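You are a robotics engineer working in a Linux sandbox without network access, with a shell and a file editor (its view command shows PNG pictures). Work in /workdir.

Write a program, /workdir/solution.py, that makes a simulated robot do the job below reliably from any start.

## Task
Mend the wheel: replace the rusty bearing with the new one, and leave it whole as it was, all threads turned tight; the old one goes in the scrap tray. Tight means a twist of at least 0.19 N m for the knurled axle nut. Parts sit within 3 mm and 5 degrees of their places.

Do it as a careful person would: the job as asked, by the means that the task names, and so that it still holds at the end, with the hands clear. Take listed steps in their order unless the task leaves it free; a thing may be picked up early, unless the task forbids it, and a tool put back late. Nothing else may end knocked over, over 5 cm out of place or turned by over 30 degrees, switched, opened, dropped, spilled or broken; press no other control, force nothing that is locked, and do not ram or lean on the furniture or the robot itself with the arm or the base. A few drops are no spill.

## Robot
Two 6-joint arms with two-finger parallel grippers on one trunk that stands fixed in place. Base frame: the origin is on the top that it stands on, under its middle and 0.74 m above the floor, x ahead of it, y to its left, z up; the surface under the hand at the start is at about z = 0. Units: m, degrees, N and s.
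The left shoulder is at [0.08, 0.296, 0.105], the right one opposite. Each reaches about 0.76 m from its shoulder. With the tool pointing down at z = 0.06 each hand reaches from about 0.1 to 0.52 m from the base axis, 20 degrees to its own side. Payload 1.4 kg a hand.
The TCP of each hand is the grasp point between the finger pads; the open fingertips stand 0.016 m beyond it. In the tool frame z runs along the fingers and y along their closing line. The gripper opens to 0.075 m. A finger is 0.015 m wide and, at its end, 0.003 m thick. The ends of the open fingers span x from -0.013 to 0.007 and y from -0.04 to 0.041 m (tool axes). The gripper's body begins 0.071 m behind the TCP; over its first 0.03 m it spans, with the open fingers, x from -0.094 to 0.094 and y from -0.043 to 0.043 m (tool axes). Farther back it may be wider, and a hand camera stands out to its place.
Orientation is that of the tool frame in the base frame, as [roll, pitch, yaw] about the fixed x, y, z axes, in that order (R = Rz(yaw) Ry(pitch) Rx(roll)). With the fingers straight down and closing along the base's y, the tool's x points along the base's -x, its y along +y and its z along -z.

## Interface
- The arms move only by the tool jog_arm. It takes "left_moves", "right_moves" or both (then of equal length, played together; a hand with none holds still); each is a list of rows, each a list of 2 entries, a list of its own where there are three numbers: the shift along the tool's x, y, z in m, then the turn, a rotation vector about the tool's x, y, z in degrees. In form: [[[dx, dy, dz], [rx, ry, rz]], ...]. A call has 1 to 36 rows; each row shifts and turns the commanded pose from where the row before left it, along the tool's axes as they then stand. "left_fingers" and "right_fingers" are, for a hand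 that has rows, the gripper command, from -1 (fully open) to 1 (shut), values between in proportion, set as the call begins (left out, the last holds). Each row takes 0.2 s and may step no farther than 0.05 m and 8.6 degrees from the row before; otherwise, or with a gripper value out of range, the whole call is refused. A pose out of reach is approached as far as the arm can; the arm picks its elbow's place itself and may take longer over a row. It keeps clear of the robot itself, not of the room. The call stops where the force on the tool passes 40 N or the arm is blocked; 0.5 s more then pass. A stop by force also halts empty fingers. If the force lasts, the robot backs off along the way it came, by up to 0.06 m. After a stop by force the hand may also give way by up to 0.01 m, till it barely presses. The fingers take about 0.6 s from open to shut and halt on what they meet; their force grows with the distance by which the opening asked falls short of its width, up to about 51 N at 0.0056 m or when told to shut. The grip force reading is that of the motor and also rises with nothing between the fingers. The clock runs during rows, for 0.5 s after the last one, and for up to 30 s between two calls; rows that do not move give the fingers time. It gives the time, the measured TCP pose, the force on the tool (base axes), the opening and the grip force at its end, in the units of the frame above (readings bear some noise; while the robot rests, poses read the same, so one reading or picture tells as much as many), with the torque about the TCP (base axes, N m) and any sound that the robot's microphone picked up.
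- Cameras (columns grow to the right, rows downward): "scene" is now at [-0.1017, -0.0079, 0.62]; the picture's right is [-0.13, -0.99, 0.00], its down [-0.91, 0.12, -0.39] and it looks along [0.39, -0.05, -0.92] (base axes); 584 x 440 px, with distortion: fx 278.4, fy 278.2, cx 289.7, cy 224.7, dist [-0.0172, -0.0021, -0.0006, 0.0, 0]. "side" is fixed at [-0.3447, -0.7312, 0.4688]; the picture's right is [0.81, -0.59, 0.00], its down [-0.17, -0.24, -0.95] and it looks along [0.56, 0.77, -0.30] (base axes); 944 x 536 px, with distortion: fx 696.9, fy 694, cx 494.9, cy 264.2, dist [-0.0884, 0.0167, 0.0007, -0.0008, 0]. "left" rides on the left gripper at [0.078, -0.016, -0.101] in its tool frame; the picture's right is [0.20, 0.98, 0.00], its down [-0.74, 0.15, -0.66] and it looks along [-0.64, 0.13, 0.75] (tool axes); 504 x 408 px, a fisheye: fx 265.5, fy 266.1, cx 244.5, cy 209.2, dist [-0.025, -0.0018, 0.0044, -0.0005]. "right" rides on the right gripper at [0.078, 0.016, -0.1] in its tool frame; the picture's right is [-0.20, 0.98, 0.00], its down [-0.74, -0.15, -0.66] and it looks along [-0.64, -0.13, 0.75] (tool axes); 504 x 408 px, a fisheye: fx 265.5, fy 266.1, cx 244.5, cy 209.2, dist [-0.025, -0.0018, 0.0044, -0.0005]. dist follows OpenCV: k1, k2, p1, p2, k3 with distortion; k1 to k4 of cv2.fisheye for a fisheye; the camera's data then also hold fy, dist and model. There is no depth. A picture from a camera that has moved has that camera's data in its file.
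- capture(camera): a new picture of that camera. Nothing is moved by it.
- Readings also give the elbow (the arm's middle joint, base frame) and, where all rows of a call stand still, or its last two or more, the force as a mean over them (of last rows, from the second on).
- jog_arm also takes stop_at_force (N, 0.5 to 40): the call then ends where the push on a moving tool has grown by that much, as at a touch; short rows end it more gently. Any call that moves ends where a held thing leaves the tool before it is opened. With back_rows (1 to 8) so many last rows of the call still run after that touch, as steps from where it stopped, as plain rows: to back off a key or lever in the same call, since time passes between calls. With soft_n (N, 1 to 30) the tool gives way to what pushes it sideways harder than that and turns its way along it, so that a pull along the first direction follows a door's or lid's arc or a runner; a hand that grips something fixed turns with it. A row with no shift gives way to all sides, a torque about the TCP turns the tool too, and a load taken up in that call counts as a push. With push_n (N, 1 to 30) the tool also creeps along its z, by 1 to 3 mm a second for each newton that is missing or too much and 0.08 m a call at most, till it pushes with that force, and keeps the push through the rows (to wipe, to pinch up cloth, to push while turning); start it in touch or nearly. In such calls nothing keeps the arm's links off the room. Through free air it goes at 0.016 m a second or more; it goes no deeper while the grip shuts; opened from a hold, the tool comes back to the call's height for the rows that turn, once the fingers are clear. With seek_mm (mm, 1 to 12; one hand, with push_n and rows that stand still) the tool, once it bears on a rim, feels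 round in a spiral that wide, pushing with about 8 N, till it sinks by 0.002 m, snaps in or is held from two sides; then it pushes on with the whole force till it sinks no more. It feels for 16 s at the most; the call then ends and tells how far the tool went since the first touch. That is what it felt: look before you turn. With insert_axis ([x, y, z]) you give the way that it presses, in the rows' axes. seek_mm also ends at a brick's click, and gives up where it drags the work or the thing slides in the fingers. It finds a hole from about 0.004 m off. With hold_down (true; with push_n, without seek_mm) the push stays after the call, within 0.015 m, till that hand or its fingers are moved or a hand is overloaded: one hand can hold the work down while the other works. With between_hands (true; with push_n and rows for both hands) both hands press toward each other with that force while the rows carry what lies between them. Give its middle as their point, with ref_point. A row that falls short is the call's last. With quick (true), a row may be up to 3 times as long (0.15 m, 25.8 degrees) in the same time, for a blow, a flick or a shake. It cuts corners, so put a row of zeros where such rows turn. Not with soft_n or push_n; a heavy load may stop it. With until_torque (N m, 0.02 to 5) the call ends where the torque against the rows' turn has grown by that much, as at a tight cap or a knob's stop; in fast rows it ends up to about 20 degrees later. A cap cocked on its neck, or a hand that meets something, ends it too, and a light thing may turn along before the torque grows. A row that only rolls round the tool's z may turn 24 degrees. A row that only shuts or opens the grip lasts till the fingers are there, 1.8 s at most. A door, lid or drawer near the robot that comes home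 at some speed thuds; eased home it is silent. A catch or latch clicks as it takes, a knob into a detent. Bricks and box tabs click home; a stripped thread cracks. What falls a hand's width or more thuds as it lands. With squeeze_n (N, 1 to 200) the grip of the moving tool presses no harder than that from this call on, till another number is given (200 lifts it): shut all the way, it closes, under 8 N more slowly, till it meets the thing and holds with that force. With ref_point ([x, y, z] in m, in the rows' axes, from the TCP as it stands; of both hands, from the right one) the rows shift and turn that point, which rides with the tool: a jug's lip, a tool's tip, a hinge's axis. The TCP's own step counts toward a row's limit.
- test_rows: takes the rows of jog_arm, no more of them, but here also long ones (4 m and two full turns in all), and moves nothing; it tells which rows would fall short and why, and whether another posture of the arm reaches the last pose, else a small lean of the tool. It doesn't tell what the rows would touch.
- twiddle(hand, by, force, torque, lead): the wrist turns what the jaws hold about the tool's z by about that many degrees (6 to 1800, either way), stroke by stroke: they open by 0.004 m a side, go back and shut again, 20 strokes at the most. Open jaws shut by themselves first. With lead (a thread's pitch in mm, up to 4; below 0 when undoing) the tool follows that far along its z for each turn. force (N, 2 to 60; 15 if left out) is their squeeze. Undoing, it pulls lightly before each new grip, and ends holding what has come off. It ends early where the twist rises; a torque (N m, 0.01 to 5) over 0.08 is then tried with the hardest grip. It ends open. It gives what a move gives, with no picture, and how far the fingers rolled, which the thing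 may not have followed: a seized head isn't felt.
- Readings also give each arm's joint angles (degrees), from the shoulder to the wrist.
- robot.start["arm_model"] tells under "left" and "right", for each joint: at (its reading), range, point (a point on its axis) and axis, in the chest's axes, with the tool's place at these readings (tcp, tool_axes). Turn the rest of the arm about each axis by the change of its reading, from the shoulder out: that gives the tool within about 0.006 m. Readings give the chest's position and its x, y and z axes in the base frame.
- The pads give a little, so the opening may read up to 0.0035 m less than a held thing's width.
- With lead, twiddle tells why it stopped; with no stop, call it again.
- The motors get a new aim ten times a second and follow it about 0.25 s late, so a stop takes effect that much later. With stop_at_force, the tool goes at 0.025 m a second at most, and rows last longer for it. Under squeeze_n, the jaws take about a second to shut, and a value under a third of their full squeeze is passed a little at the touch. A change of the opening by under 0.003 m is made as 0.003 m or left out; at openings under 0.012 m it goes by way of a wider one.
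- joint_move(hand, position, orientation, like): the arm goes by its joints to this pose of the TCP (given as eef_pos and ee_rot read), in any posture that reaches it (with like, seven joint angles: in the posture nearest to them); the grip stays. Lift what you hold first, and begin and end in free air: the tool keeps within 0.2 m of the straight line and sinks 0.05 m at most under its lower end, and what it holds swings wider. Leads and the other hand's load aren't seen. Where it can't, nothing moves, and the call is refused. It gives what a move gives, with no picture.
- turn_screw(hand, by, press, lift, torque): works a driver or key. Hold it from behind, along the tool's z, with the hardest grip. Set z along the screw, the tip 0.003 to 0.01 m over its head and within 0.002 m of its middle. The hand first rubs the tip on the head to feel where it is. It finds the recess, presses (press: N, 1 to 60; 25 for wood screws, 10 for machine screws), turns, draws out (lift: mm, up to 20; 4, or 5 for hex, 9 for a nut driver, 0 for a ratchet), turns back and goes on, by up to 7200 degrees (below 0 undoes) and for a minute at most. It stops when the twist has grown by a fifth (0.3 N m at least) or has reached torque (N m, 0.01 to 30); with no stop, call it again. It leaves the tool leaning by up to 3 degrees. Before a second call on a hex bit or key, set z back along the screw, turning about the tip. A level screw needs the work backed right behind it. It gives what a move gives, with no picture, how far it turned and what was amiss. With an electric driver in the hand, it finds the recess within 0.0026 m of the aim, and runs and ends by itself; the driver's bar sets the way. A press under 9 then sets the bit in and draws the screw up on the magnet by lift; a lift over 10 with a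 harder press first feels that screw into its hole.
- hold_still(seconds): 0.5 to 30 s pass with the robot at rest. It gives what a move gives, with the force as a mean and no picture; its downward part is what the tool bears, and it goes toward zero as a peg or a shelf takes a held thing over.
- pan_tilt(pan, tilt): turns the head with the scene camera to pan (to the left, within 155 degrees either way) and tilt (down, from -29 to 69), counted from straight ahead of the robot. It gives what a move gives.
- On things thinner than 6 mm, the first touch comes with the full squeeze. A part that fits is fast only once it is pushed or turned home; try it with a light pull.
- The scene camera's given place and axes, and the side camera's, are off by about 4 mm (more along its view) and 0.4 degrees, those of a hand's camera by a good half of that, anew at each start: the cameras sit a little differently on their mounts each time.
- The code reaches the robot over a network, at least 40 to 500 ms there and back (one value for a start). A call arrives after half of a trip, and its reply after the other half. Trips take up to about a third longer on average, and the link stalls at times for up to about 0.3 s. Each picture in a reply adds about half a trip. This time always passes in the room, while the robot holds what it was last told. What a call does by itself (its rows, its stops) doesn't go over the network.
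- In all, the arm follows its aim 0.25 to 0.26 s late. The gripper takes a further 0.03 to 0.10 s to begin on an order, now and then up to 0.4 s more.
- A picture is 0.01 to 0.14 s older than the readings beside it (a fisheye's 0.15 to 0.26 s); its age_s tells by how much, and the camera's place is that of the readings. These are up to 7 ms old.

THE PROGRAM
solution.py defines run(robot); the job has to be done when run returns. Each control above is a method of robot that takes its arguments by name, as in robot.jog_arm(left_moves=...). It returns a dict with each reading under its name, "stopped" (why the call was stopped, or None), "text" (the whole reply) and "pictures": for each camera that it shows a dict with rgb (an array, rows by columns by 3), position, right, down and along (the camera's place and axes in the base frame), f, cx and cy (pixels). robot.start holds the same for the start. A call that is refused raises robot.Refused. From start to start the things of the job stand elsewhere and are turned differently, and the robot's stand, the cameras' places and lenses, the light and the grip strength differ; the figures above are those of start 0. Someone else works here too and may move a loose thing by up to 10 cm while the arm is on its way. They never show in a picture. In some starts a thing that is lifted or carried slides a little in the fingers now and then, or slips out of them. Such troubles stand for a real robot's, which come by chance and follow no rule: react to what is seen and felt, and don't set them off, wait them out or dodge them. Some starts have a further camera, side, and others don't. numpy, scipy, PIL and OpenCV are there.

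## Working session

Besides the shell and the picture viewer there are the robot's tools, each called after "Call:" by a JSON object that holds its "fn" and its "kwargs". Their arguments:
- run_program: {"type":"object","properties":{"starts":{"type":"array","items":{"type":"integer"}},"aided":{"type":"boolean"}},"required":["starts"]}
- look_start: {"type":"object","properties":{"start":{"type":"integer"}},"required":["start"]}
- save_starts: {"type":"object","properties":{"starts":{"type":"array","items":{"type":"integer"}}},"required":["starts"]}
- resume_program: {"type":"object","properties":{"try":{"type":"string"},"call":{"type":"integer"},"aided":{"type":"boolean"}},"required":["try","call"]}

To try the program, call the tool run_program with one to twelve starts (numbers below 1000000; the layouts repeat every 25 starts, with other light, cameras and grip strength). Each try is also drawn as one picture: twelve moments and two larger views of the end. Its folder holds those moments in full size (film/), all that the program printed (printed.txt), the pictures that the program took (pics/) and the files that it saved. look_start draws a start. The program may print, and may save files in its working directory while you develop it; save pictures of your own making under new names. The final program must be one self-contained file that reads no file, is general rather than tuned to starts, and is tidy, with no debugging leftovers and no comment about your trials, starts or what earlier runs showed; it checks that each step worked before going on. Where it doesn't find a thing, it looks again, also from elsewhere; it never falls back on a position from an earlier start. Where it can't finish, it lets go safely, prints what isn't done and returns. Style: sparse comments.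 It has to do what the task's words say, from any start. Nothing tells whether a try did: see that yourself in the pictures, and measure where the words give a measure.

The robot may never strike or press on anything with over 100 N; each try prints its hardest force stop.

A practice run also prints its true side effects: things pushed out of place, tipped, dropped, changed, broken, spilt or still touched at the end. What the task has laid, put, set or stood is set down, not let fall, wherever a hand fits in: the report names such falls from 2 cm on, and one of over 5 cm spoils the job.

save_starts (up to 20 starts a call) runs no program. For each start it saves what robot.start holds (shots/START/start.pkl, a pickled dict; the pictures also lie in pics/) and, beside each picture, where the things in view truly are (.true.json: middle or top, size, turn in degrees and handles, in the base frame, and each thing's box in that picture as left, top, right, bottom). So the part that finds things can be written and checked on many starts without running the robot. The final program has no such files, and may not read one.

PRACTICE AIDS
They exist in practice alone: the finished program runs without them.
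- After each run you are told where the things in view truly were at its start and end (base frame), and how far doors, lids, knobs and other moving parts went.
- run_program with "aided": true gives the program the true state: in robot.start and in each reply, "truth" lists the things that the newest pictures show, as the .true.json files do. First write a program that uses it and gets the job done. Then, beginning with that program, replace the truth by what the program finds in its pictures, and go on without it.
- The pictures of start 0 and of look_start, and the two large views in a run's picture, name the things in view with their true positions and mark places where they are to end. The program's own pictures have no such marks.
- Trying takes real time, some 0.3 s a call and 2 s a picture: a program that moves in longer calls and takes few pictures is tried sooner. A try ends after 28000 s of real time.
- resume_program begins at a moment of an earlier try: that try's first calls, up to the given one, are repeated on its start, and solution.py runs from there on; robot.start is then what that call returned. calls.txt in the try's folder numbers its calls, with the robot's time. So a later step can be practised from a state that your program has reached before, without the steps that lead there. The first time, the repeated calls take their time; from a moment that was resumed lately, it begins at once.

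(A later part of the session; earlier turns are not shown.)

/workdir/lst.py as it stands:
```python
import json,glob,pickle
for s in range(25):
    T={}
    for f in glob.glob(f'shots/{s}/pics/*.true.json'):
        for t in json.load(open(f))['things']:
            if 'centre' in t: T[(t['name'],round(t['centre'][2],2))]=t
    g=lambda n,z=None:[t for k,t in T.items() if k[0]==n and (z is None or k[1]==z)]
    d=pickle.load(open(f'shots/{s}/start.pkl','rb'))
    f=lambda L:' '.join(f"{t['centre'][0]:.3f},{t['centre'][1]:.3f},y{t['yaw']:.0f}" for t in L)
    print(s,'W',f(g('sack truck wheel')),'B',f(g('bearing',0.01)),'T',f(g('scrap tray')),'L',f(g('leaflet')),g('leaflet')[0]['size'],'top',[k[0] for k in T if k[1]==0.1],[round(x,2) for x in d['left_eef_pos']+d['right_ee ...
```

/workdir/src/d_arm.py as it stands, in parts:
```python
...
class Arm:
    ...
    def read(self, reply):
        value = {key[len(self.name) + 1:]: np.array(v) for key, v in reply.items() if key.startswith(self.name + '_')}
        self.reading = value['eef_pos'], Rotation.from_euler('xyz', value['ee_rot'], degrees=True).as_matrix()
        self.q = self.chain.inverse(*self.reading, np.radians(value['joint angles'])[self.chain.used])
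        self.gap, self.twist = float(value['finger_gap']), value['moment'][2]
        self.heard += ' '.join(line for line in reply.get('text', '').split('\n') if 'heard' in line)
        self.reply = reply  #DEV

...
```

```bash
cd /workdir && grep -n "slipped" -B25 -A40 runs/031_start29/log.txt | cut -c1-190 | head -150; cat runs/031_start29/printed.txt; ls runs/031_start29 runs/031_start29/pics | tail -50
```

```text
76- 273   turned 149 twist -0.12 [ -4.1   1.8 126. ]
77- 275   pull 0.6 twist -0.08 TRUE [165  50 126] t0 y118
78- 283   grip nut gap 38.1 52.4 TRUE [165  50 126] t0 y118
79- 290   turned 150 twist -0.10 [ -4.2   1.7 126.6]
80- 292   pull 0.6 twist -0.13 TRUE [165  50 126] t0 y-92
81- 300   grip nut gap 38.1 53.2 TRUE [165  50 126] t0 y-92
82- 306   turned 149 twist -0.07 [ -4.5   1.8 127.3]
83- 308   pull 0.4 twist -0.10 TRUE [165  50 127] t0 y58
84- 316   grip nut gap 38.2 52.7 TRUE [165  50 127] t0 y58
85- 322   turned 149 twist -0.10 [ -4.3   1.7 127.8]
86- 324   pull 0.5 twist -0.09 TRUE [165  50 127] t0 y-152
87- 332   grip nut gap 38.1 52.4 TRUE [165  50 127] t0 y-152
88- 338   turned 150 twist -0.03 [ -4.    1.8 127.9]
89- 340   pull 6.6 twist -0.05 TRUE [168  51 134] t1 y-2
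90- 347   fit hold q=0.70 [-3.  -0.1 -0.6] [-1.4  0.5] pic 54
91- 347 route left [352.2 436.6  79.1] vias 0 room -45
92- 347 route left [352.2 436.6  79.1] vias 1 room -3
93- 347 route left [352.2 436.6  79.1] vias 1 room 7
94- 347 route left [352.2 436.6  79.1] vias 1 room -23
95- 347 route left [352.2 436.6  79.1] vias 1 room -27
96- 347 route left [352.2 436.6  79.1] vias 1 room -23
97- 347 route left [352.2 436.6  79.1] vias 1 room -43
98- 347 route left [352.2 436.6  79.1] vias 1 room 20
99- 350   !! stopped in row 6 (left hand): the held thing left the tool; the commanded pose is now the measured one gap 0.0
100- 350   gap change 38.1 -> 0.0 40.9
101:nut: the nut slipped out
102- 354 route left [254.9 125.3 150. ] vias 0 room 33
103- 356   fit nut q=0.72 [77.7 29.7  4.5] [-0.4  0.4] pic 55
104- 356 route left [230.6 205.7 215.2] vias 0 room 31
105-nut: the left hand cannot get to the nut
106- 361 route left [230.6 205.7 215.2] vias 0 room 111
107-nut: the left hand cannot get to the nut
108- 365 route left [230.6 205.7 215.2] vias 0 room 111
109-nut: the left hand cannot get to the nut
110- 368 route left [230.6 205.7 215.2] vias 0 room 111
111-nut: the left hand cannot get to the nut
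112- 372 route left [230.6 205.7 215.2] vias 0 room 111
113-nut: the left hand cannot get to the nut
114-Stopped: the nut could not be put in its place. Not done: taking off the nut, taking off the collar, taking off the outer bearing, taking off the wheel, making room, scrapping the rusty 
115- 373 route left [179.5 478.8 215.6] vias 0 room 89
116- 379 route right [ 260.  -309.8  211.4] vias 0 room 124
nut: the nut slipped out
nut: the left hand cannot get to the nut
nut: the left hand cannot get to the nut
nut: the left hand cannot get to the nut
nut: the left hand cannot get to the nut
nut: the left hand cannot get to the nut
Stopped: the nut could not be put in its place. Not done: taking off the nut, taking off the collar,
121_left.json
121_left.png
126_left.json
126_left.png
130_left.json
130_left.png
136_left.json
136_left.png
139_left.json
139_left.png
145_left.json
145_left.png
149_left.json
149_left.png
154_left.json
154_left.png
158_left.json
158_left.png
163_left.json
163_left.png
167_left.json
167_left.png
172_left.json
172_left.png
176_left.json
176_left.png
181_left.json
181_left.png
185_left.json
185_left.png
190_left.json
190_left.png
194_left.json
194_left.png
199_left.json
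199_left.png
203_left.json
203_left.png
208_left.json
208_left.png
212_left.json
212_left.png
217_left.json
217_left.png
221_left.json
221_left.png
224_left.json
224_left.png
232_left.json
232_left.png
```

```bash
cd /workdir && python3 lst.py 2>/dev/null | head -40; ls runs/031_start29 runs/031_start29/film; grep -n "survey" runs/031_start29/log.txt
```

```text
0 W 0.165,0.050,y-90 B 0.041,-0.127,y-161 T 0.260,-0.220,y-90 L 0.398,0.096,y-91 [0.42, 0.193, 0.265] top ['bearing'] [0.3, 0.24, 0.13, 0.4, -0.29, 0.13] [-7.7, 66.8]
1 W 0.165,0.050,y-90 B 0.114,-0.097,y160 T 0.260,-0.220,y-90 L 0.448,0.114,y-80 [0.42, 0.193, 0.265] top ['bearing'] [0.31, 0.29, 0.12, 0.4, -0.29, 0.12] [-24.7, 64.0]
2 W 0.165,0.050,y-90 B 0.111,-0.098,y-143 T 0.260,-0.220,y-90 L 0.466,0.005,y-87 [0.42, 0.193, 0.265] top ['bearing'] [0.4, 0.29, 0.11, 0.4, -0.29, 0.12] [-21.5, 57.5]
3 W 0.165,0.000,y-90 B 0.121,-0.193,y81 T 0.260,-0.270,y-90 L 0.413,0.108,y-85 [0.42, 0.193, 0.265] top ['bearing'] [0.31, 0.29, 0.14, 0.4, -0.29, 0.13] [-19.1, 68.8]
4 W 0.165,0.050,y-90 B 0.198,-0.062,y34 T 0.260,-0.220,y-90 L 0.443,0.101,y-77 [0.42, 0.193, 0.265] top ['bearing'] [0.31, 0.29, 0.15, 0.4, -0.29, 0.12] [-14.8, 61.9]
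5 W 0.165,0.050,y-90 B 0.161,-0.194,y-138 T 0.260,-0.220,y-90 L 0.390,0.139,y-95 [0.42, 0.193, 0.265] top ['bearing'] [0.3, 0.29, 0.14, 0.4, -0.29, 0.13] [-4.3, 59.1]
6 W 0.165,0.050,y-90 B 0.245,-0.038,y-126 T 0.260,-0.220,y-90 L 0.459,0.046,y-94 [0.42, 0.193, 0.265] top ['bearing'] [0.31, 0.29, 0.12, 0.4, -0.29, 0.12] [-1.7, 64.4]
7 W 0.165,0.100,y-90 B 0.090,-0.031,y-79 T 0.260,-0.170,y-90 L 0.453,0.123,y-83 [0.42, 0.193, 0.265] top ['bearing'] [0.31, 0.29, 0.14, 0.4, -0.29, 0.13] [14.1, 68.8]
8 W 0.165,0.050,y-90 B 0.158,-0.128,y120 T 0.260,-0.220,y-90 L 0.474,0.080,y-96 [0.42, 0.193, 0.265] top ['bearing'] [0.4, 0.29, 0.14, 0.4, -0.29, 0.12] [-17.9, 67.6]
9 W 0.165,0.050,y-90 B 0.169,-0.070,y-69 T 0.260,-0.220,y-90 L 0.436,0.118,y-84 [0.42, 0.193, 0.265] top ['bearing'] [0.31, 0.29, 0.12, 0.4, -0.29, 0.13] [-5.3, 64.6]
10 W 0.165,0.050,y-90 B 0.034,-0.109,y129 T 0.260,-0.220,y-90 L 0.465,-0.029,y-87 [0.42, 0.193, 0.265] top ['bearing'] [0.39, 0.29, 0.12, 0.31, -0.29, 0.13] [-6.4, 67.6]
11 W 0.165,0.050,y-90 B 0.249,-0.055,y-153 T 0.260,-0.220,y-90 L 0.429,0.111,y-99 [0.42, 0.193, 0.265] top ['bearing'] [0.31, 0.29, 0.13, 0.4, -0.29, 0.12] [-10.7, 68.8]
12 W 0.165,0.100,y-90 B 0.274,-0.050,y133 T 0.260,-0.170,y-90 L 0.444,0.143,y-88 [0.42, 0.193, 0.265] top ['bearing'] [0.3, 0.29, 0.13, 0.4, -0.29, 0.13] [-2.8, 59.6]
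13 W 0.165,-0.050,y-90 B 0.028,-0.146,y-109 T 0.260,-0.320,y-90 L 0.437,0.033,y-109 [0.42, 0.193, 0.265] top ['bearing'] [0.4, 0.29, 0.12, 0.4, -0.29, 0.13] [-11.2, 66.7]
14 W 0.165,0.050,y-90 B 0.110,-0.102,y122 T 0.260,-0.220,y-90 L 0.487,-0.048,y-89 [0.42, 0.193, 0.265] top ['bearing'] [0.4, 0.29, 0.12, 0.39, -0.22, 0.13] [-9.7, 60.0]
15 W 0.165,0.050,y-90 B 0.133,-0.099,y-135 T 0.260,-0.220,y-90 L 0.488,0.015,y-90 [0.42, 0.193, 0.265] top ['bearing'] [0.4, 0.29, 0.12, 0.4, -0.29, 0.12] [-17.3, 58.7]
16 W 0.165,0.050,y-90 B 0.018,-0.125,y39 T 0.190,-0.098,y-89 L 0.418,0.129,y-86 [0.42, 0.193, 0.265] top ['bearing'] [0.3, 0.29, 0.14, 0.4, -0.29, 0.12] [-11.4, 68.5]
17 W 0.165,-0.050,y-90 B -0.003,-0.113,y-132 T 0.260,-0.320,y-90 L 0.447,-0.079,y-85 [0.42, 0.193, 0.265] top ['bearing'] [0.4, 0.29, 0.11, 0.31, -0.29, 0.13] [-34.9, 64.7]
18 W 0.165,0.000,y-90 B 0.004,-0.213,y171 T 0.260,-0.270,y-90 L 0.367,0.088,y-91 [0.42, 0.193, 0.265] top ['bearing'] [0.29, 0.37, 0.13, 0.4, -0.29, 0.12] [-16.1, 68.8]
19 W 0.165,0.100,y-90 B 0.116,-0.018,y152 T 0.260,-0.170,y-90 L 0.396,0.149,y-99 [0.42, 0.193, 0.265] top ['bearing'] [0.31, 0.29, 0.13, 0.4, -0.29, 0.13] [-1.7, 64.7]
20 W 0.165,0.050,y-90 B 0.142,-0.122,y-156 T 0.260,-0.220,y-90 L 0.460,0.113,y-87 [0.42, 0.193, 0.265] top ['bearing'] [0.31, 0.29, 0.12, 0.4, -0.29, 0.13] [0.2, 63.2]
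21 W 0.165,0.000,y-90 B 0.182,-0.126,y97 T 0.260,-0.270,y-90 L 0.446,0.089,y-87 [0.42, 0.193, 0.265] top ['bearing'] [0.31, 0.29, 0.14, 0.4, -0.29, 0.12] [-14.7, 68.8]
22 W 0.165,0.100,y-90 B 0.130,-0.129,y9 T 0.260,-0.170,y-90 L 0.447,0.159,y-98 [0.42, 0.193, 0.265] top ['bearing'] [0.31, 0.29, 0.13, 0.4, -0.29, 0.12] [-16.9, 68.8]
23 W 0.165,0.050,y-90 B 0.065,-0.111,y42 T 0.260,-0.220,y-90 L 0.477,-0.072,y-90 [0.42, 0.193, 0.265] top ['bearing'] [0.4, 0.29, 0.12, 0.31, -0.29, 0.13] [-1.1, 65.8]
24 W 0.165,0.050,y-90 B 0.133,-0.077,y-75 T 0.260,-0.220,y-90 L 0.421,0.120,y-96 [0.42, 0.193, 0.265] top ['bearing'] [0.31, 0.29, 0.13, 0.4, -0.29, 0.12] [-7.0, 61.6]
runs/031_start29:
calls.txt
ck00.pkl
ck01.pkl
ck02.pkl
drives.pkl
film
film.png
log.txt
pics
printed.txt
solution.py
tracks.pkl

runs/031_start29/film:
00_0s.png
01_19s.png
02_43s.png
03_66s.png
04_86s.png
05_109s.png
06_135s.png
07_175s.png
08_207s.png
09_273s.png
10_322s.png
11_381s.png
6:  18 survey [166.  48.   0.] (array([ 0.3, -0.2,  0. ]), 90) (array([0.4, 0.1, 0. ]), 14) [ 0.2 -0.1  0. ]
```

View /workdir/runs/031_start29/pics/232_left.png

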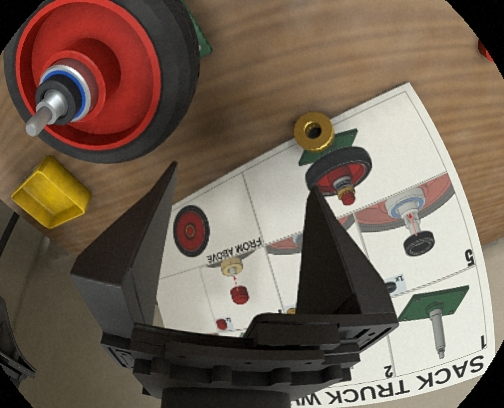

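View /workdir/runs/031_start29/film.png

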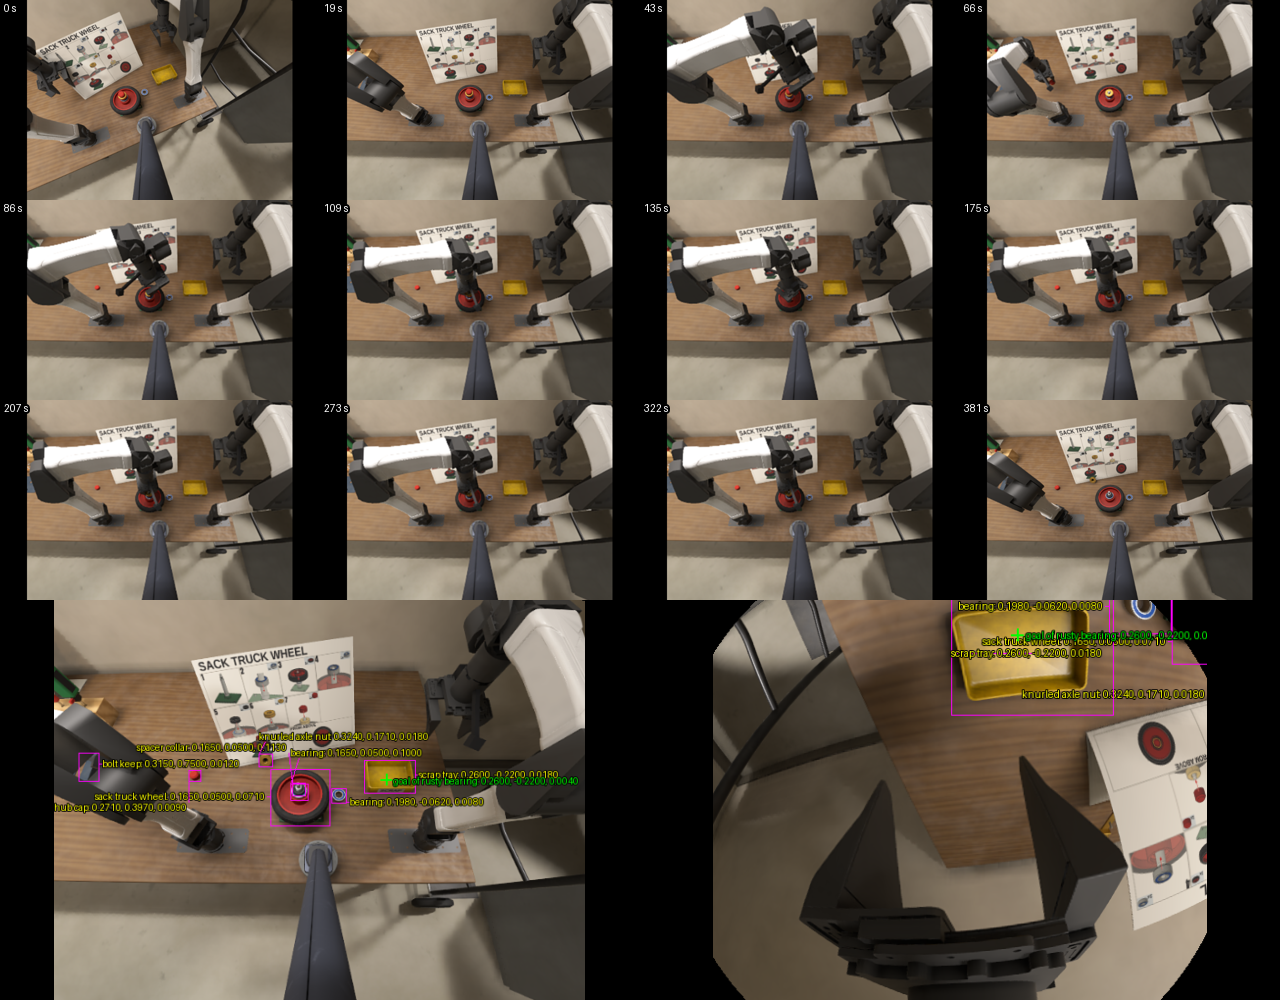

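```bash
cd /workdir && python3 - <<'E'
import pickle,zlib
T=pickle.loads(zlib.decompress(open('runs/031_start29/tracks.pkl','rb').read()))
for t in T[-2:]:
    print(t['pic'],t['eye'])
    for x in t['truth']: print('  ',{k:v for k,v in x.items() if k!='box'})
E
grep -h "slipped out" -B3 runs/0*/log.txt | grep -i "left the tool\|slipped" | cut -c1-120 | head -60; tail -5 runs/031_start29/calls.txt | cut -c1-200
```

```text
54 [0.10759999 0.14116989 0.25832372]
   {'name': 'bearing', 'centre': [0.198, -0.062, 0.008], 'size': [0.042, 0.042, 0.016], 'yaw': 34.0, 'tilt': 0, 'foot_top_z': [0.0, 0.016]}
   {'name': 'sack truck wheel', 'centre': [0.165, 0.05, 0.071], 'size': [0.16, 0.16, 0.056], 'yaw': -90.0, 'tilt': 0, 'foot_top_z': [0.043, 0.099]}
   {'name': 'bearing', 'centre': [0.165, 0.05, 0.1], 'size': [0.042, 0.042, 0.016], 'yaw': -90.0, 'tilt': 0, 'foot_top_z': [0.092, 0.108]}
   {'name': 'spacer collar', 'centre': [0.165, 0.05, 0.113], 'size': [0.032, 0.032, 0.01], 'yaw': -90.0, 'tilt': 0, 'foot_top_z': [0.108, 0.118]}
   {'name': 'knurled axle nut', 'centre': [0.165, 0.048, 0.167], 'size': [0.04, 0.04, 0.016], 'yaw': -77.0, 'tilt': 0, 'foot_top_z': [0.158, 0.175]}
   {'name': 'hub cap', 'centre': [0.271, 0.397, 0.009], 'size': [0.03, 0.03, 0.018], 'yaw': -3.0, 'tilt': 0, 'foot_top_z': [0.0, 0.018]}
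   {'name': 'scrap tray inside', 'top': [0.26, -0.22, 0.004], 'size': [0.132, 0.092], 'yaw': -90.0}
   {'name': 'scrap tray', 'centre': [0.26, -0.22, 0.018], 'size': [0.14, 0.1, 0.036], 'yaw': -90.0, 'tilt': 0, 'foot_top_z': [0.0, 0.036]}
   {'name': 'leaflet', 'centre': [0.443, 0.101, 0.133], 'size': [0.42, 0.193, 0.265], 'yaw': -77.0, 'tilt': 0, 'foot_top_z': [0.0, 0.265]}
55 [0.17256242 0.1759004  0.2361622 ]
   {'name': 'bearing', 'centre': [0.198, -0.062, 0.008], 'size': [0.042, 0.042, 0.016], 'yaw': 34.0, 'tilt': 0, 'foot_top_z': [0.0, 0.016]}
   {'name': 'sack truck wheel', 'centre': [0.165, 0.05, 0.071], 'size': [0.16, 0.16, 0.056], 'yaw': -90.0, 'tilt': 0, 'foot_top_z': [0.043, 0.099]}
   {'name': 'bearing', 'centre': [0.165, 0.05, 0.1], 'size': [0.042, 0.042, 0.016], 'yaw': -90.0, 'tilt': 0, 'foot_top_z': [0.092, 0.108]}
   {'name': 'spacer collar', 'centre': [0.165, 0.05, 0.113], 'size': [0.032, 0.032, 0.01], 'yaw': -90.0, 'tilt': 0, 'foot_top_z': [0.108, 0.118]}
   {'name': 'knurled axle nut', 'centre': [0.324, 0.171, 0.018], 'size': [0.04, 0.04, 0.016], 'yaw': 27.0, 'tilt': 57, 'foot_top_z': [-0.006, 0.042]}
   {'name': 'hub cap', 'centre': [0.271, 0.397, 0.009], 'size': [0.03, 0.03, 0.018], 'yaw': -3.0, 'tilt': 0, 'foot_top_z': [0.0, 0.018]}
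   {'name': 'scrap tray inside', 'top': [0.26, -0.22, 0.004], 'size': [0.132, 0.092], 'yaw': -90.0}
   {'name': 'leaflet', 'centre': [0.443, 0.101, 0.133], 'size': [0.42, 0.193, 0.265], 'yaw': -77.0, 'tilt': 0, 'foot_top_z': [0.0, 0.265]}
   {'name': 'scrap tray', 'centre': [0.26, -0.22, 0.018], 'size': [0.14, 0.1, 0.036], 'yaw': -90.0, 'tilt': 0, 'foot_top_z': [0.0, 0.036]}
 538   !! stopped in row 9 (right hand): the held thing left the tool; the commanded pose is now the measured one gap 0.
new bearing: the new bearing slipped out
 456   !! stopped in row 10 (right hand): the held thing left the tool; the commanded pose is now the measured one gap 0
new bearing: the new bearing slipped out
 507   !! stops so far: 1, the hardest at 40 N stopped in row 3 (right hand): the held thing left the tool; the commande
new bearing: the new bearing slipped out
 550   !! stops so far: 2, the hardest at 40 N stopped in row 3 (right hand): the held thing left the tool; the commande
new bearing: the new bearing slipped out
 402   !! stopped in row 7 (left hand): the held thing left the tool; the commanded pose is now the measured one gap 9.7
outer bearing: the outer bearing slipped out
 350   !! stopped in row 6 (left hand): the held thing left the tool; the commanded pose is now the measured one gap 0.0
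nut: the nut slipped out
 430   !! stopped in row 14 (right hand): the held thing left the tool; the commanded pose is now the measured one gap 1
rusty bearing: the rusty bearing slipped out
 365   !! stopped in row 7 (left hand): the held thing left the tool; the commanded pose is now the measured one gap 0.0
collar: the collar slipped out
211 373.2 s jog_arm
212 374.2 s test_rows
213 379.0 s jog_arm
214 379.4 s test_rows
215 380.8 s jog_arm
```

```bash
cd /workdir && for d in runs/031_*; do echo "== $d: $(grep -c stirred $d/log.txt) stirs; tighten max: $(grep tighten $d/log.txt | awk '{print $5}' | sort -n | tail -1); pulls: $(grep ' pull ' $d/log.txt | awk '{printf "%s ",$3}'); press: $(grep ' press ' $d/log.txt | awk '{printf "%s ",$3}'); minq: $(grep -o 'q=[0-9.]*' $d/log.txt | sort | head -4 | tr '\n' ' ')"; grep -v '^ *[0-9]' $d/log.txt | head -8; done
```

```text
== runs/031_start13: 3 stirs; tighten max: 0.74; pulls: 0.1 0.6 0.4 0.5 0.6 0.7 0.6 0.8 0.6 0.7 0.9 0.6 0.5 0.5 0.5 6.2 0.8 ; press: 12 ; minq: q=0.37 q=0.40 q=0.48 q=0.50 
wheel: the wheel catches on the axle
The wheel is mended.
== runs/031_start17: 1 stirs; tighten max: 0.82; pulls: -0.2 0.7 0.5 0.6 0.7 0.7 0.6 0.8 0.6 0.6 0.6 0.6 0.5 0.6 6.7 0.7 ; press: 12 ; minq: q=0.38 q=0.41 q=0.55 q=0.55 
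outer bearing: the outer bearing slipped out
The wheel is mended.
== runs/031_start18: 0 stirs; tighten max: ; pulls: 0.0 0.6 0.5 0.5 0.6 0.5 0.5 0.5 0.5 0.3 0.6 0.6 0.5 5.8 ; press: ; minq: q=0.45 q=0.55 q=0.58 q=0.63 
new bearing: the right hand cannot get to the new bearing
new bearing: the right hand cannot get to the new bearing
new bearing: the right hand cannot get to the new bearing
new bearing: the right hand cannot get to the new bearing
new bearing: the right hand cannot get to the new bearing
new bearing: the right hand cannot get to the new bearing
Stopped: the new bearing could not be put in its place. Not done: fitting the new bearing, making room, fitting the wheel, fitting the outer bearing, fitting the collar, fitting the nut, fitting the cap, clearing the hands.
== runs/031_start29: 0 stirs; tighten max: ; pulls: 0.5 0.4 0.6 0.4 0.7 0.5 0.5 0.8 0.8 0.9 0.6 0.6 0.6 0.4 0.5 6.6 ; press: ; minq: q=0.70 q=0.72 q=0.72 q=0.72 
nut: the nut slipped out
nut: the left hand cannot get to the nut
nut: the left hand cannot get to the nut
nut: the left hand cannot get to the nut
nut: the left hand cannot get to the nut
nut: the left hand cannot get to the nut
Stopped: the nut could not be put in its place. Not done: taking off the nut, taking off the collar, taking off the outer bearing, taking off the wheel, making room, scrapping the rusty bearing, fitting the new bearing, making room, fitting the wheel, fitting the outer bearing, fitting the collar, fitting the nut, fitting the cap, clearing the hands.
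== runs/031_start3: 1 stirs; tighten max: 0.64; pulls: 0.3 0.5 0.2 0.3 0.1 0.5 0.5 0.5 0.3 0.8 0.5 0.5 0.8 0.8 0.5 5.3 0.7 ; press: 12 ; minq: q=0.40 q=0.42 q=0.53 q=0.53 
The wheel is mended.
== runs/031_start31: 0 stirs; tighten max: 0.64; pulls: 0.1 0.7 0.6 0.6 0.6 0.6 0.6 0.6 0.6 0.6 0.7 0.6 6.7 0.7 ; press: 12 18 ; minq: q=0.39 q=0.43 q=0.45 q=0.56 
The wheel is mended.
== runs/031_start35: 0 stirs; tighten max: 0.68; pulls: 0.6 0.7 0.4 0.4 0.7 0.4 0.7 0.6 0.4 0.4 0.4 0.6 0.4 0.5 0.9 0.5 5.1 0.8 ; press: 12 ; minq: q=0.35 q=0.44 q=0.45 q=0.48 
The wheel is mended.
== runs/031_start44: 9 stirs; tighten max: 0.67; pulls: 0.4 0.5 0.5 0.6 0.5 0.6 0.6 0.5 0.9 0.8 0.4 0.5 0.7 0.7 6.8 0.7 ; press: 12 ; minq: q=0.40 q=0.42 q=0.44 q=0.45 
rusty bearing: the rusty bearing slipped out
outer bearing: the outer bearing catches on the axle
outer bearing: the outer bearing catches on the axle
outer bearing: the outer bearing catches on the axle
The wheel is mended.
== runs/031_start46: 0 stirs; tighten max: 0.76; pulls: 0.3 0.9 0.5 0.5 0.3 0.6 0.9 0.4 0.5 0.7 0.5 0.7 0.4 0.4 0.6 6.1 1.0 ; press: 12 ; minq: q=0.41 q=0.44 q=0.53 q=0.57 
The wheel is mended.
== runs/031_start47: 0 stirs; tighten max: 0.61; pulls: 0.3 0.5 0.3 0.4 0.4 0.6 0.6 0.3 0.6 0.5 0.3 0.4 0.6 6.6 0.8 ; press: 12 ; minq: q=0.52 q=0.52 q=0.62 q=0.62 
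collar: the collar slipped out
The wheel is mended.
== runs/031_start48: 1 stirs; tighten max: 0.66; pulls: 0.1 0.5 0.2 0.5 0.4 0.4 0.6 0.5 0.3 0.3 0.5 0.7 5.7 0.2 ; press: 12 ; minq: q=0.46 q=0.48 q=0.61 q=0.62 
The wheel is mended.
== runs/031_start49: 0 stirs; tighten max: 0.77; pulls: 0.2 0.4 0.5 0.6 0.4 0.5 0.3 0.8 0.5 0.6 0.3 0.5 0.5 6.8 0.6 ; press: 12 ; minq: q=0.43 q=0.45 q=0.47 q=0.59 
The wheel is mended.
```

```bash
cd /workdir && grep -n "step 10" -A32 runs/031_start13/log.txt | grep -v "  try\|route" | cut -c1-150; echo; grep -n "step 11" -A75 runs/031_start44/log.txt | grep -v "  try\|route" | cut -c1-150
```

```text
327: 582 === step 10 fitting the wheel call 479 real 966
330- 585   chose tilt 15 yaw 0 aside 0 room 101 passing 48 grade 7
331- 589   fit wheel q=0.72 [-1.   0.2 -0.5] [0.4 0.1] pic 107
332- 591   fit wheel q=0.48 [ -7.3 -67.7  -0.3] [1.7 0.8] pic 108
335- 596   chose tilt 15 yaw 0 aside 0 room 51 passing 48 grade 7
336- 599   fit wheel q=0.75 [-0.  -0.5 -0.4] [-0.6 -0.8] pic 109
337- 602   fit wheel q=0.65 [-1.4 -0.7 -0. ] [-0.5  0.3] pic 110
338- 604   settle [-0.2  0.2  0.3] [ 0.1 -0.1  0.1]
339- 606   grip wheel gap 52.7 56.0 TRUE [158 515   0] t0 y53
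340- 608   fit hold q=0.62 [ 0.6 -0.6 -0.7] [0.1 0.1] pic 112
343- 615   fit hold q=0.71 [-0.9  0.4  0.3] [-0. -0.] pic 113
344- 619   settle [-0.2 -0.2 -2.5] [0.7 0.4 0.1]
345- 620   settle [-0.5  0.8 -1.7] [ 0.3  0.2 -0. ]
346- 623   feed 136 [ -0.2  -0.7 134.5] TRUE [163 -50 133] t1 y-85
347- 625   feed 125 [ -0.2  -0.2 123.8] TRUE [163 -49 122] t0 y-85
348- 628   feed 114 [  0.9   0.6 113. ] TRUE [163 -49 112] t0 y-85
349- 630   feed 103 [ -0.2  -0.1 102. ] TRUE [164 -50 101] t0 y-85
350- 632   feed 92 [ 1.   0.7 91.2] TRUE [163 -50  90] t0 y-85
351- 634   gap change 52.7 -> 52.0 55.7
352- 634   feed 72 [-0.5 -0.6 70.8] TRUE [164 -51  65] t0 y-89
353- 637   feed 52 [ 0.8  0.3 53.3] TRUE [164 -50  48] t1 y-89
354- 639   feed 43 [-0.4  1.  47.5] TRUE [164 -49  43] t1 y-89
355- 645   stirred 0.002 [-0.2  0.  47.6] TRUE [165 -50  43] t1 y-89
356- 652   stirred 0.004 [ 0.2 -0.5 48. ] TRUE [165 -50  44] t2 y-89
357- 658   stirred 0.006 [-0.5  0.  47.6] TRUE [165 -50  43] t1 y-89
358-wheel: the wheel catches on the axle

241: 594 === step 11 fitting the outer bearing call 390 real 941
244- 601   chose tilt 15 yaw 0 aside 0 room 29 passing 46 grade 7
245- 604   fit outer bearing q=0.98 [ 7.5 -2.4 -4.2] [ 0.3 -0. ] pic 123
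246- 606   fit outer bearing q=0.93 [ 0.1  0.3 -1.3] [ 0.3 -0.1] pic 124
247- 609   settle [ 1.3 -0.5 -2.1] [ 0.1 -0.1 -0.3]
248- 611   grip outer bearing gap 40.4 58.7 TRUE [190 496   0] t0 y21
249- 614   fit hold q=0.78 [ 0.6 -0.8 -1. ] [-0.2 -0.3] pic 126
252- 620   fit hold q=0.44 [ 0.9  0.6 -1.4] [2.8 2. ] pic 127
253- 621   fit axle q=0.80 [ 0.7  0.8 -0.8] [ 0.3 -0.6] pic 128
254- 623   settle [ 1.3 -0.4 -0.9] [-0.  -0.2  0.2]
255- 624   settle [-1.  -0.1 -0.4] [ 0.1  0.  -0.3]
256- 626   feed 137 [  0.5  -0.2 135.4] TRUE [166  98 133] t2 y-98
257- 628   feed 126 [ -0.3   0.2 125.1] TRUE [166  99 123] t2 y-98
258- 630   feed 115 [ -0.9   1.2 114.2] TRUE [165  99 112] t2 y-98
259- 632   feed 104 [ -1.3   1.  102.9] TRUE [165 100 101] t3 y-98
260- 634   feed 93 [-0.6  1.2 97. ] TRUE [165 100  95] t2 y-98
261- 636   feed 92 [-1.5  1.1 96.9] TRUE [165 100  95] t2 y-98
262- 643   stirred 0.002 [-1.4  1.3 96.9] TRUE [165 100  95] t2 y-98
263- 649   stirred 0.004 [-0.6  1.4 96.9] TRUE [165 100  95] t2 y-98
264- 656   stirred 0.006 [-1.7  0.7 96.8] TRUE [165 100  95] t1 y-99
265-outer bearing: the outer bearing catches on the axle
267- 661   fit hold q=0.46 [ 0.4 -0.1 -0. ] [2.  1.7] pic 138
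268- 663   fit axle q=0.80 [-0.6  0.1  0.3] [ 0.5 -0.4] pic 139
269- 665   settle [0.2 0.  0.1] [0.1 0.2 0.6]
270- 667   feed 137 [  0.5  -0.4 136.5] TRUE [167  97 134] t2 y-99
271- 669   feed 126 [  0.4  -0.1 125.7] TRUE [166  98 124] t2 y-99
272- 672   feed 115 [ -0.5   1.7 113.3] TRUE [165 100 111] t2 y-99
273- 673   feed 104 [ -1.7   1.5 103.1] TRUE [165 100 101] t2 y-99
274- 676   feed 93 [-1.4  1.6 96.8] TRUE [165 100  95] t2 y-99
275- 677   feed 92 [-0.6  1.6 96.7] TRUE [165 100  95] t2 y-99
276- 684   stirred 0.002 [-1.7  0.9 96.7] TRUE [165 100  95] t2 y-99
277- 690   stirred 0.004 [-1.7  1.  96.7] TRUE [165 100  95] t1 y-99
278- 697   stirred 0.006 [-1.   1.4 96.7] TRUE [165 100  95] t1 y-99
279-outer bearing: the outer bearing catches on the axle
281- 702   fit hold q=0.45 [-0.2 -0.1 -0. ] [2.1 0.7] pic 149
282- 704   fit axle q=0.81 [1.2 0.8 0.3] [ 0.4 -0.5] pic 150
283- 706   settle [-0.4  0.5 -1.1] [0.1 0.  0. ]
284- 708   feed 136 [ -0.6  -0.1 134.4] TRUE [166  98 132] t3 y-99
285- 710   feed 125 [  0.8   0.  125.3] TRUE [167  99 123] t3 y-99
286- 712   feed 114 [ -2.5   0.7 114.6] TRUE [165 100 113] t3 y-99
287- 714   feed 103 [ -2.1   0.9 103.5] TRUE [165 100 102] t3 y-99
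288- 717   feed 92 [-1.5  1.1 96.8] TRUE [165 100  95] t3 y-99
289- 723   stirred 0.002 [-2.5  0.3 96.9] TRUE [165 100  95] t2 y-99
290- 730   stirred 0.004 [-2.3  0.5 96.9] TRUE [165 100  95] t2 y-99
291- 736   stirred 0.006 [-2.   0.4 96.7] TRUE [165 100  95] t1 y-100
292-outer bearing: the outer bearing catches on the axle
294- 742   fit hold q=0.42 [-0.4  0.3  0.8] [0.3 0. ] pic 159
295- 744   fit axle q=0.82 [-0.7 -0.4  0.8] [ 0.4 -0.3] pic 160
296- 746   settle [-1.  -0.4 -0. ] [ 0.2  0.1 -0. ]
297- 748   feed 137 [ -0.3   0.2 135.3] TRUE [166  99 134] t1 y-102
298- 750   feed 126 [  0.7   0.6 125.5] TRUE [166  99 124] t1 y-102
299- 752   feed 115 [ -1.4   1.2 115.1] TRUE [165 100 114] t1 y-102
300- 754   feed 104 [ -0.8   1.2 103. ] TRUE [165 100 101] t0 y-102
301- 756   feed 93 [-1.3  0.8 95.6] TRUE [165 100  94] t0 y-102
302- 757   feed 92 [-0.9  1.  95.6] TRUE [165 100  94] t0 y-102
303- 766   fit base q=1.00 [-0.2 -0.3 -0.2] [-0.2  0.1] pic 167
304- 766   on axle outer bearing q=0.67 [-0.2  0.4 92.2] seat 92.0 lean 0.6
305- 768 === step 12 fitting the collar call 514 real 1319
308- 775   chose tilt 15 yaw 0 aside 0 room 37 passing 50 grade 7
309- 778   fit collar q=0.47 [  6.4  -7.9 -11.8] [1.1 1.3] pic 168
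310- 781   fit collar q=0.53 [ 0.7  1.8 -1.8] [2.4 4.6] pic 169
311- 783   settle [-0.6  0.  10.6] [ 0.5 -0.4 -0.1]
312- 784   settle [-0.7  0.1 10.6] [ 0.5 -0.4 -0.1]
313- 787   grip collar gap 27.6 59.1 TRUE [242 537   0] t0 y24
314- 790   fit hold q=0.65 [  7.2  -0.1 -11.4] [3.2 0.7] pic 171
```

```bash
cd /workdir && sed -n 305,345p runs/031_start44/log.txt | grep -v "  try\|route" | cut -c1-150; cat rp.py; grep -h "fit collar" runs/031*/log.txt runs/027*/log.txt | cut -c1-100
```

```text
 768 === step 12 fitting the collar call 514 real 1319
 775   chose tilt 15 yaw 0 aside 0 room 37 passing 50 grade 7
 778   fit collar q=0.47 [  6.4  -7.9 -11.8] [1.1 1.3] pic 168
 781   fit collar q=0.53 [ 0.7  1.8 -1.8] [2.4 4.6] pic 169
 783   settle [-0.6  0.  10.6] [ 0.5 -0.4 -0.1]
 784   settle [-0.7  0.1 10.6] [ 0.5 -0.4 -0.1]
 787   grip collar gap 27.6 59.1 TRUE [242 537   0] t0 y24
 790   fit hold q=0.65 [  7.2  -0.1 -11.4] [3.2 0.7] pic 171
 796   fit hold q=0.65 [ 1.   0.4 -0.6] [1.8 0.7] pic 172
 797   fit axle q=0.70 [ 0.2 -0.  -0.3] [-0.1  0.4] pic 173
 799   settle [ 0.4  0.3 -1.3] [0.  0.1 0.3]
 801   feed 136 [ -0.8  -0.2 134.4] TRUE [164 100 135] t1 y-90
 802   feed 125 [ -0.1   0.5 124.4] TRUE [164 100 125] t1 y-90
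 805   feed 114 [ -0.3  -0.1 113.3] TRUE [165 100 114] t1 y-90
 806   feed 108 [ -0.    0.2 107.4] TRUE [165 100 108] t1 y-90
 815   fit base q=1.00 [-0.9  0.6  0. ] [-0.9  1.1] pic 178
 815   on axle collar q=0.86 [  1.1  -1.6 107. ] seat 108.0 lean 1.4
 818 === step 13 fitting the nut call 550 real 1404
 824   chose tilt 15 yaw 0 aside 0 room 40 passing 43 grade 7
 827   fit nut q=0.94 [14.7  0.8  9.1] [-2.1 -1.3] pic 179
 829   fit nut q=0.94 [-0.1 -0.4  1. ] [-1.2 -0.6] pic 180
 832   settle [-0.2 -1.3 -0.8] [-0.2  0.  -0.1]
 833   grip nut gap 39.0 59.6 TRUE [322 497   0] t0 y12
 836   fit hold q=1.00 [-0.1 -0.7 -0.7] [-0.5  0.5] pic 182
 841   fit hold q=0.74 [0.3 1.2 0.2] [0.1 0.6] pic 183
 842   fit axle q=0.63 [-0.4 -0.4 -0.6] [-0.2  0.3] pic 184
 844   settle [-0.5  1.4 -0.7] [0.1 0.1 0.1]
 845   settle [-0.3  0.9 -1.4] [0.4 0.  0. ]
 848   feed 136 [  0.7  -0.6 135.1] TRUE [165 100 135] t0 y-87
 850   feed 135 [  0.3  -0.4 134.4] TRUE [165 100 135] t0 y-87
 856   on thread [ -1.    1.2 127.8] TRUE [164  97 128] t1 y-8
 866   pull 0.7 twist 0.09 TRUE [165 100 127] t0 y-168
exec(open('/workdir/dv.py').read())
import zlib,os
SH={p.name:p.shape for p in (RUSTY,SPARE,WHEEL,OUTER,COLLAR,NUT,CAP)}; SH.update(axle=AXLE,stand=STAND)
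def unpack(b): return Body([(SH[n],z) for n,z in b[0]],b[1],b[2])
def load(run):
    T=pickle.loads(zlib.decompress(open(f'/workdir/runs/{run}/tracks.pkl','rb').read()))
    pics=dict(enumerate(sorted((f for f in glob.glob(f'/workdir/runs/{run}/pics/*.png') if not os.path.basename(f).startswith('000')),key=lambda f:int(os.path.basename(f).split('_')[0])),1))
    for t in T: t['file']=pics.get(t['pic']); t['name']='+'.join(n for n,z in t['body'][0]); t['run']=run
    return T
def view_of(t):
    pic=loadpic(t['file']); v=View(pic,t['gain']); v.eye,v.R=t['eye'],t['R']; v.hidden=np.unpackbits(t['hidden']).reshape(v.hidden.shape); return pic,v
def redo(t):
    pic,v=view_of(t); b=unpack(t['body']); q=track(v,b,[unpack(o) for o in t['others']],*t['args']); return pic,v,b,q
if __name__=='__main__':
    ims=[];labs=[]
    for run in sys.argv[2:]:
        for t in load(run):
            if t['name']==sys.argv[1] and t['file']:
                pic,v,b,q=redo(t)
                if hasattr(v,'last'): ims.append(overlay(pic,v,300)); labs.append('%s %d q%.2f'%(run[-2:],t['pic'],q))
    mont(ims[:20],'m.png',5,1,labs)
 359   fit collar q=0.80 [-1.  -0.3  4.5] [1.  0.8] pic 65
 762   fit collar q=0.76 [8.4 0.1 1.6] [0.3 0.4] pic 147
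 764   fit collar q=0.71 [ 0.1 -0.9 -0.1] [0.2 0.6] pic 148
 380   fit collar q=0.83 [-1.9  0.6  6.3] [0.9 0.8] pic 63
 780   fit collar q=0.79 [-18.2  -4.9   7.7] [2.5 1.1] pic 141
 788   fit collar q=0.88 [-0.5 -0.8  0.4] [3.1 1.5] pic 142
 791   fit collar q=0.79 [3.5 0.6 0.7] [4.  0.7] pic 143
 332   fit collar q=0.94 [-2.9 -0.5  5.4] [1.4 0.5] pic 61
 391   fit collar q=0.53 [-2.3  2.   7. ] [ 0.4 -0.9] pic 65
 724   fit collar q=0.73 [ 9.5  1.  -0.2] [-0.2  0.7] pic 133
 727   fit collar q=0.78 [-0.3 -0.7 -0.3] [0.8 0.5] pic 134
 322   fit collar q=0.39 [ 1.9  7.3 -6.2] [-0.1  0.3] pic 59
 324   fit collar q=0.67 [-3.5  1.5  4.1] [0.6 0.2] pic 60
 610   fit collar q=0.66 [ 5.5 -6.   1.6] [1.1 0.9] pic 128
 612   fit collar q=0.70 [-0.4 -0.5 -1.5] [-0.7  0.8] pic 129
 385   fit collar q=0.51 [ 5.5  6.9 -6.3] [0.8 1.5] pic 67
 776   fit collar q=0.48 [ -4.2  -6.1 -13.6] [1.  1.4] pic 153
 779   fit collar q=0.71 [-6.  -8.2  9.1] [ 0.2 -1. ] pic 154
 342   fit collar q=0.48 [ 2.1  9.6 -9.7] [0.7 1. ] pic 63
 778   fit collar q=0.47 [  6.4  -7.9 -11.8] [1.1 1.3] pic 168
 781   fit collar q=0.53 [ 0.7  1.8 -1.8] [2.4 4.6] pic 169
 356   fit collar q=0.67 [-3.5 -1.6  3.8] [0.9 0.5] pic 65
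 659   fit collar q=0.69 [6.6 0.4 0.8] [0.6 0.1] pic 133
 661   fit collar q=0.76 [ 0.6  0.5 -0.9] [0.1 0.8] pic 134
 404   fit collar q=0.70 [-1.7  0.6  4.6] [0.4 1. ] pic 66
 770   fit collar q=0.72 [7.1 0.4 1.6] [-0.   0.9] pic 135
 772   fit collar q=0.76 [-0.8 -1.4  0.8] [0.3 0.4] pic 136
 335   fit collar q=0.76 [-1.9  0.2  4.6] [0.6 0.7] pic 59
 635   fit collar q=0.75 [ 6.  -7.8  0.1] [0.5 0.9] pic 128
 637   fit collar q=0.74 [ 0.1  0.1 -0.6] [0.1 0.5] pic 129
 360   fit collar q=0.43 [ 1.3  7.  -7.7] [0.3 1. ] pic 61
 686   fit collar q=0.74 [ -0.7 -11.8   3.3] [0.4 0.6] pic 129
 689   fit collar q=0.79 [ 1.1 -0.1 -0.2] [0.7 0.6] pic 130
 469   fit collar q=0.77 [-0.7 -0.6  5.2] [0.2 0.5] pic 81
 763   fit collar q=0.80 [ 5.9 -0.7 -0.2] [0.4 1.2] pic 149
 765   fit collar q=0.72 [-0.7 -1.9  0.1] [0.  0.9] pic 150
 513   fit collar q=0.77 [-2.7 -0.8  3.8] [0.5 0.6] pic 81
 848   fit collar q=0.61 [ 8.2 -1.5 -0.6] [ 1.1 -0.1] pic 150
 850   fit collar q=0.75 [-0.2  0.6 -0.8] [0.6 0.9] pic 151
 368   fit collar q=0.80 [-1.4 -0.1  4. ] [0.5 0.6] pic 67
 380   fit collar q=0.91 [-3.8 -1.8  4.9] [0.9 0.9] pic 61
 736   fit collar q=0.89 [ 7.2 -3.4  0.4] [0.4 1.7] pic 129
 738   fit collar q=0.77 [-0.5 -0.5  0.7] [0.8 0.4] pic 130
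 396   fit collar q=0.81 [-1.1  0.6  6. ] [0.7 1. ] pic 67
 736   fit collar q=0.81 [ 7.3 -1.6  3.1] [0.2 0.9] pic 135
 738   fit collar q=0.69 [51.  48.8  0.2] [0.4 0.7] pic 136
 750   fit collar q=0.36 [ 3.3 -0.7 -5. ] [ 0.2 -0.6] pic 137
 750   fit collar q=0.70 [ 56.2 158.4   4.3] [ 0.1 -0.1] pic 137
 760   fit collar q=0.27 [ 5.3  8.2 -0.2] [0.2 0.3] pic 138
 760   fit collar q=0.11 [-116.7  -27.9    0.4] [0. 0.] pic 138
 760   fit collar q=0.08 [-49.6 -20.7  -0.3] [-0.  0.] pic 138
 763   fit collar q=0.10 [-109.1  -28.5    0.1] [-0.1  0. ] pic 139
 763   fit collar q=0.11 [-46.5 -22.3   0.3] [-0.1 -0. ] pic 139
 763   fit collar q=0.10 [-82.3 -26.    0.2] [-0.1  0. ] pic 139
 772   fit collar q=0.88 [-14.3  11.1  -0.9] [0.5 1.4] pic 141
 781   fit collar q=0.47 [-0.4  2.1  5.7] [ 0.5 -0.1] pic 142
 783   fit collar q=0.59 [-1.8  0.  -5. ] [-0.8  1.2] pic 143
 331   fit collar q=0.92 [-1.9 -0.6  5. ] [0.8 0.9] pic 61
 324   fit collar q=0.71 [-2.3  0.1  4.7] [0.9 0.8] pic 61
 624   fit collar q=0.72 [ 4.9 -1.5  0.8] [0.5 1. ] pic 131
 626   fit collar q=0.79 [ 1.  -0.9 -0.5] [-0.5  0.8] pic 132
 519   fit collar q=0.73 [-3.4  0.   3.9] [0.4 0.6] pic 81
 344   fit collar q=0.36 [ 5.6  7.4 -8.5] [0.4 0.5] pic 61
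 346   fit collar q=0.71 [-4.6 -1.8  5.8] [0.6 0.6] pic 62
 672   fit collar q=0.79 [11.4 -0.5  0.6] [0.4 0.2] pic 132
 675   fit collar q=0.77 [-1.4 -0.2  0.3] [0.1 0.3] pic 133
 336   fit collar q=0.47 [0.1 2.5 6.9] [-0.5 -0.6] pic 61
 638   fit collar q=0.74 [5.3 1.1 1.6] [0.  1.2] pic 129
 641   fit collar q=0.80 [-0.   0.5 -0.2] [0.4 1.2] pic 130
 330   fit collar q=0.47 [ 2.2  9.7 -9.8] [0.6 1.1] pic 61
 339   fit collar q=0.77 [-3.  -2.2  5.7] [1.  0.9] pic 59
 660   fit collar q=0.82 [ 9.9 -3.7  0.9] [0.4 1.2] pic 128
 663   fit collar q=0.76 [-1.1  1.5 -0.6] [-0.1  1.3] pic 129
```

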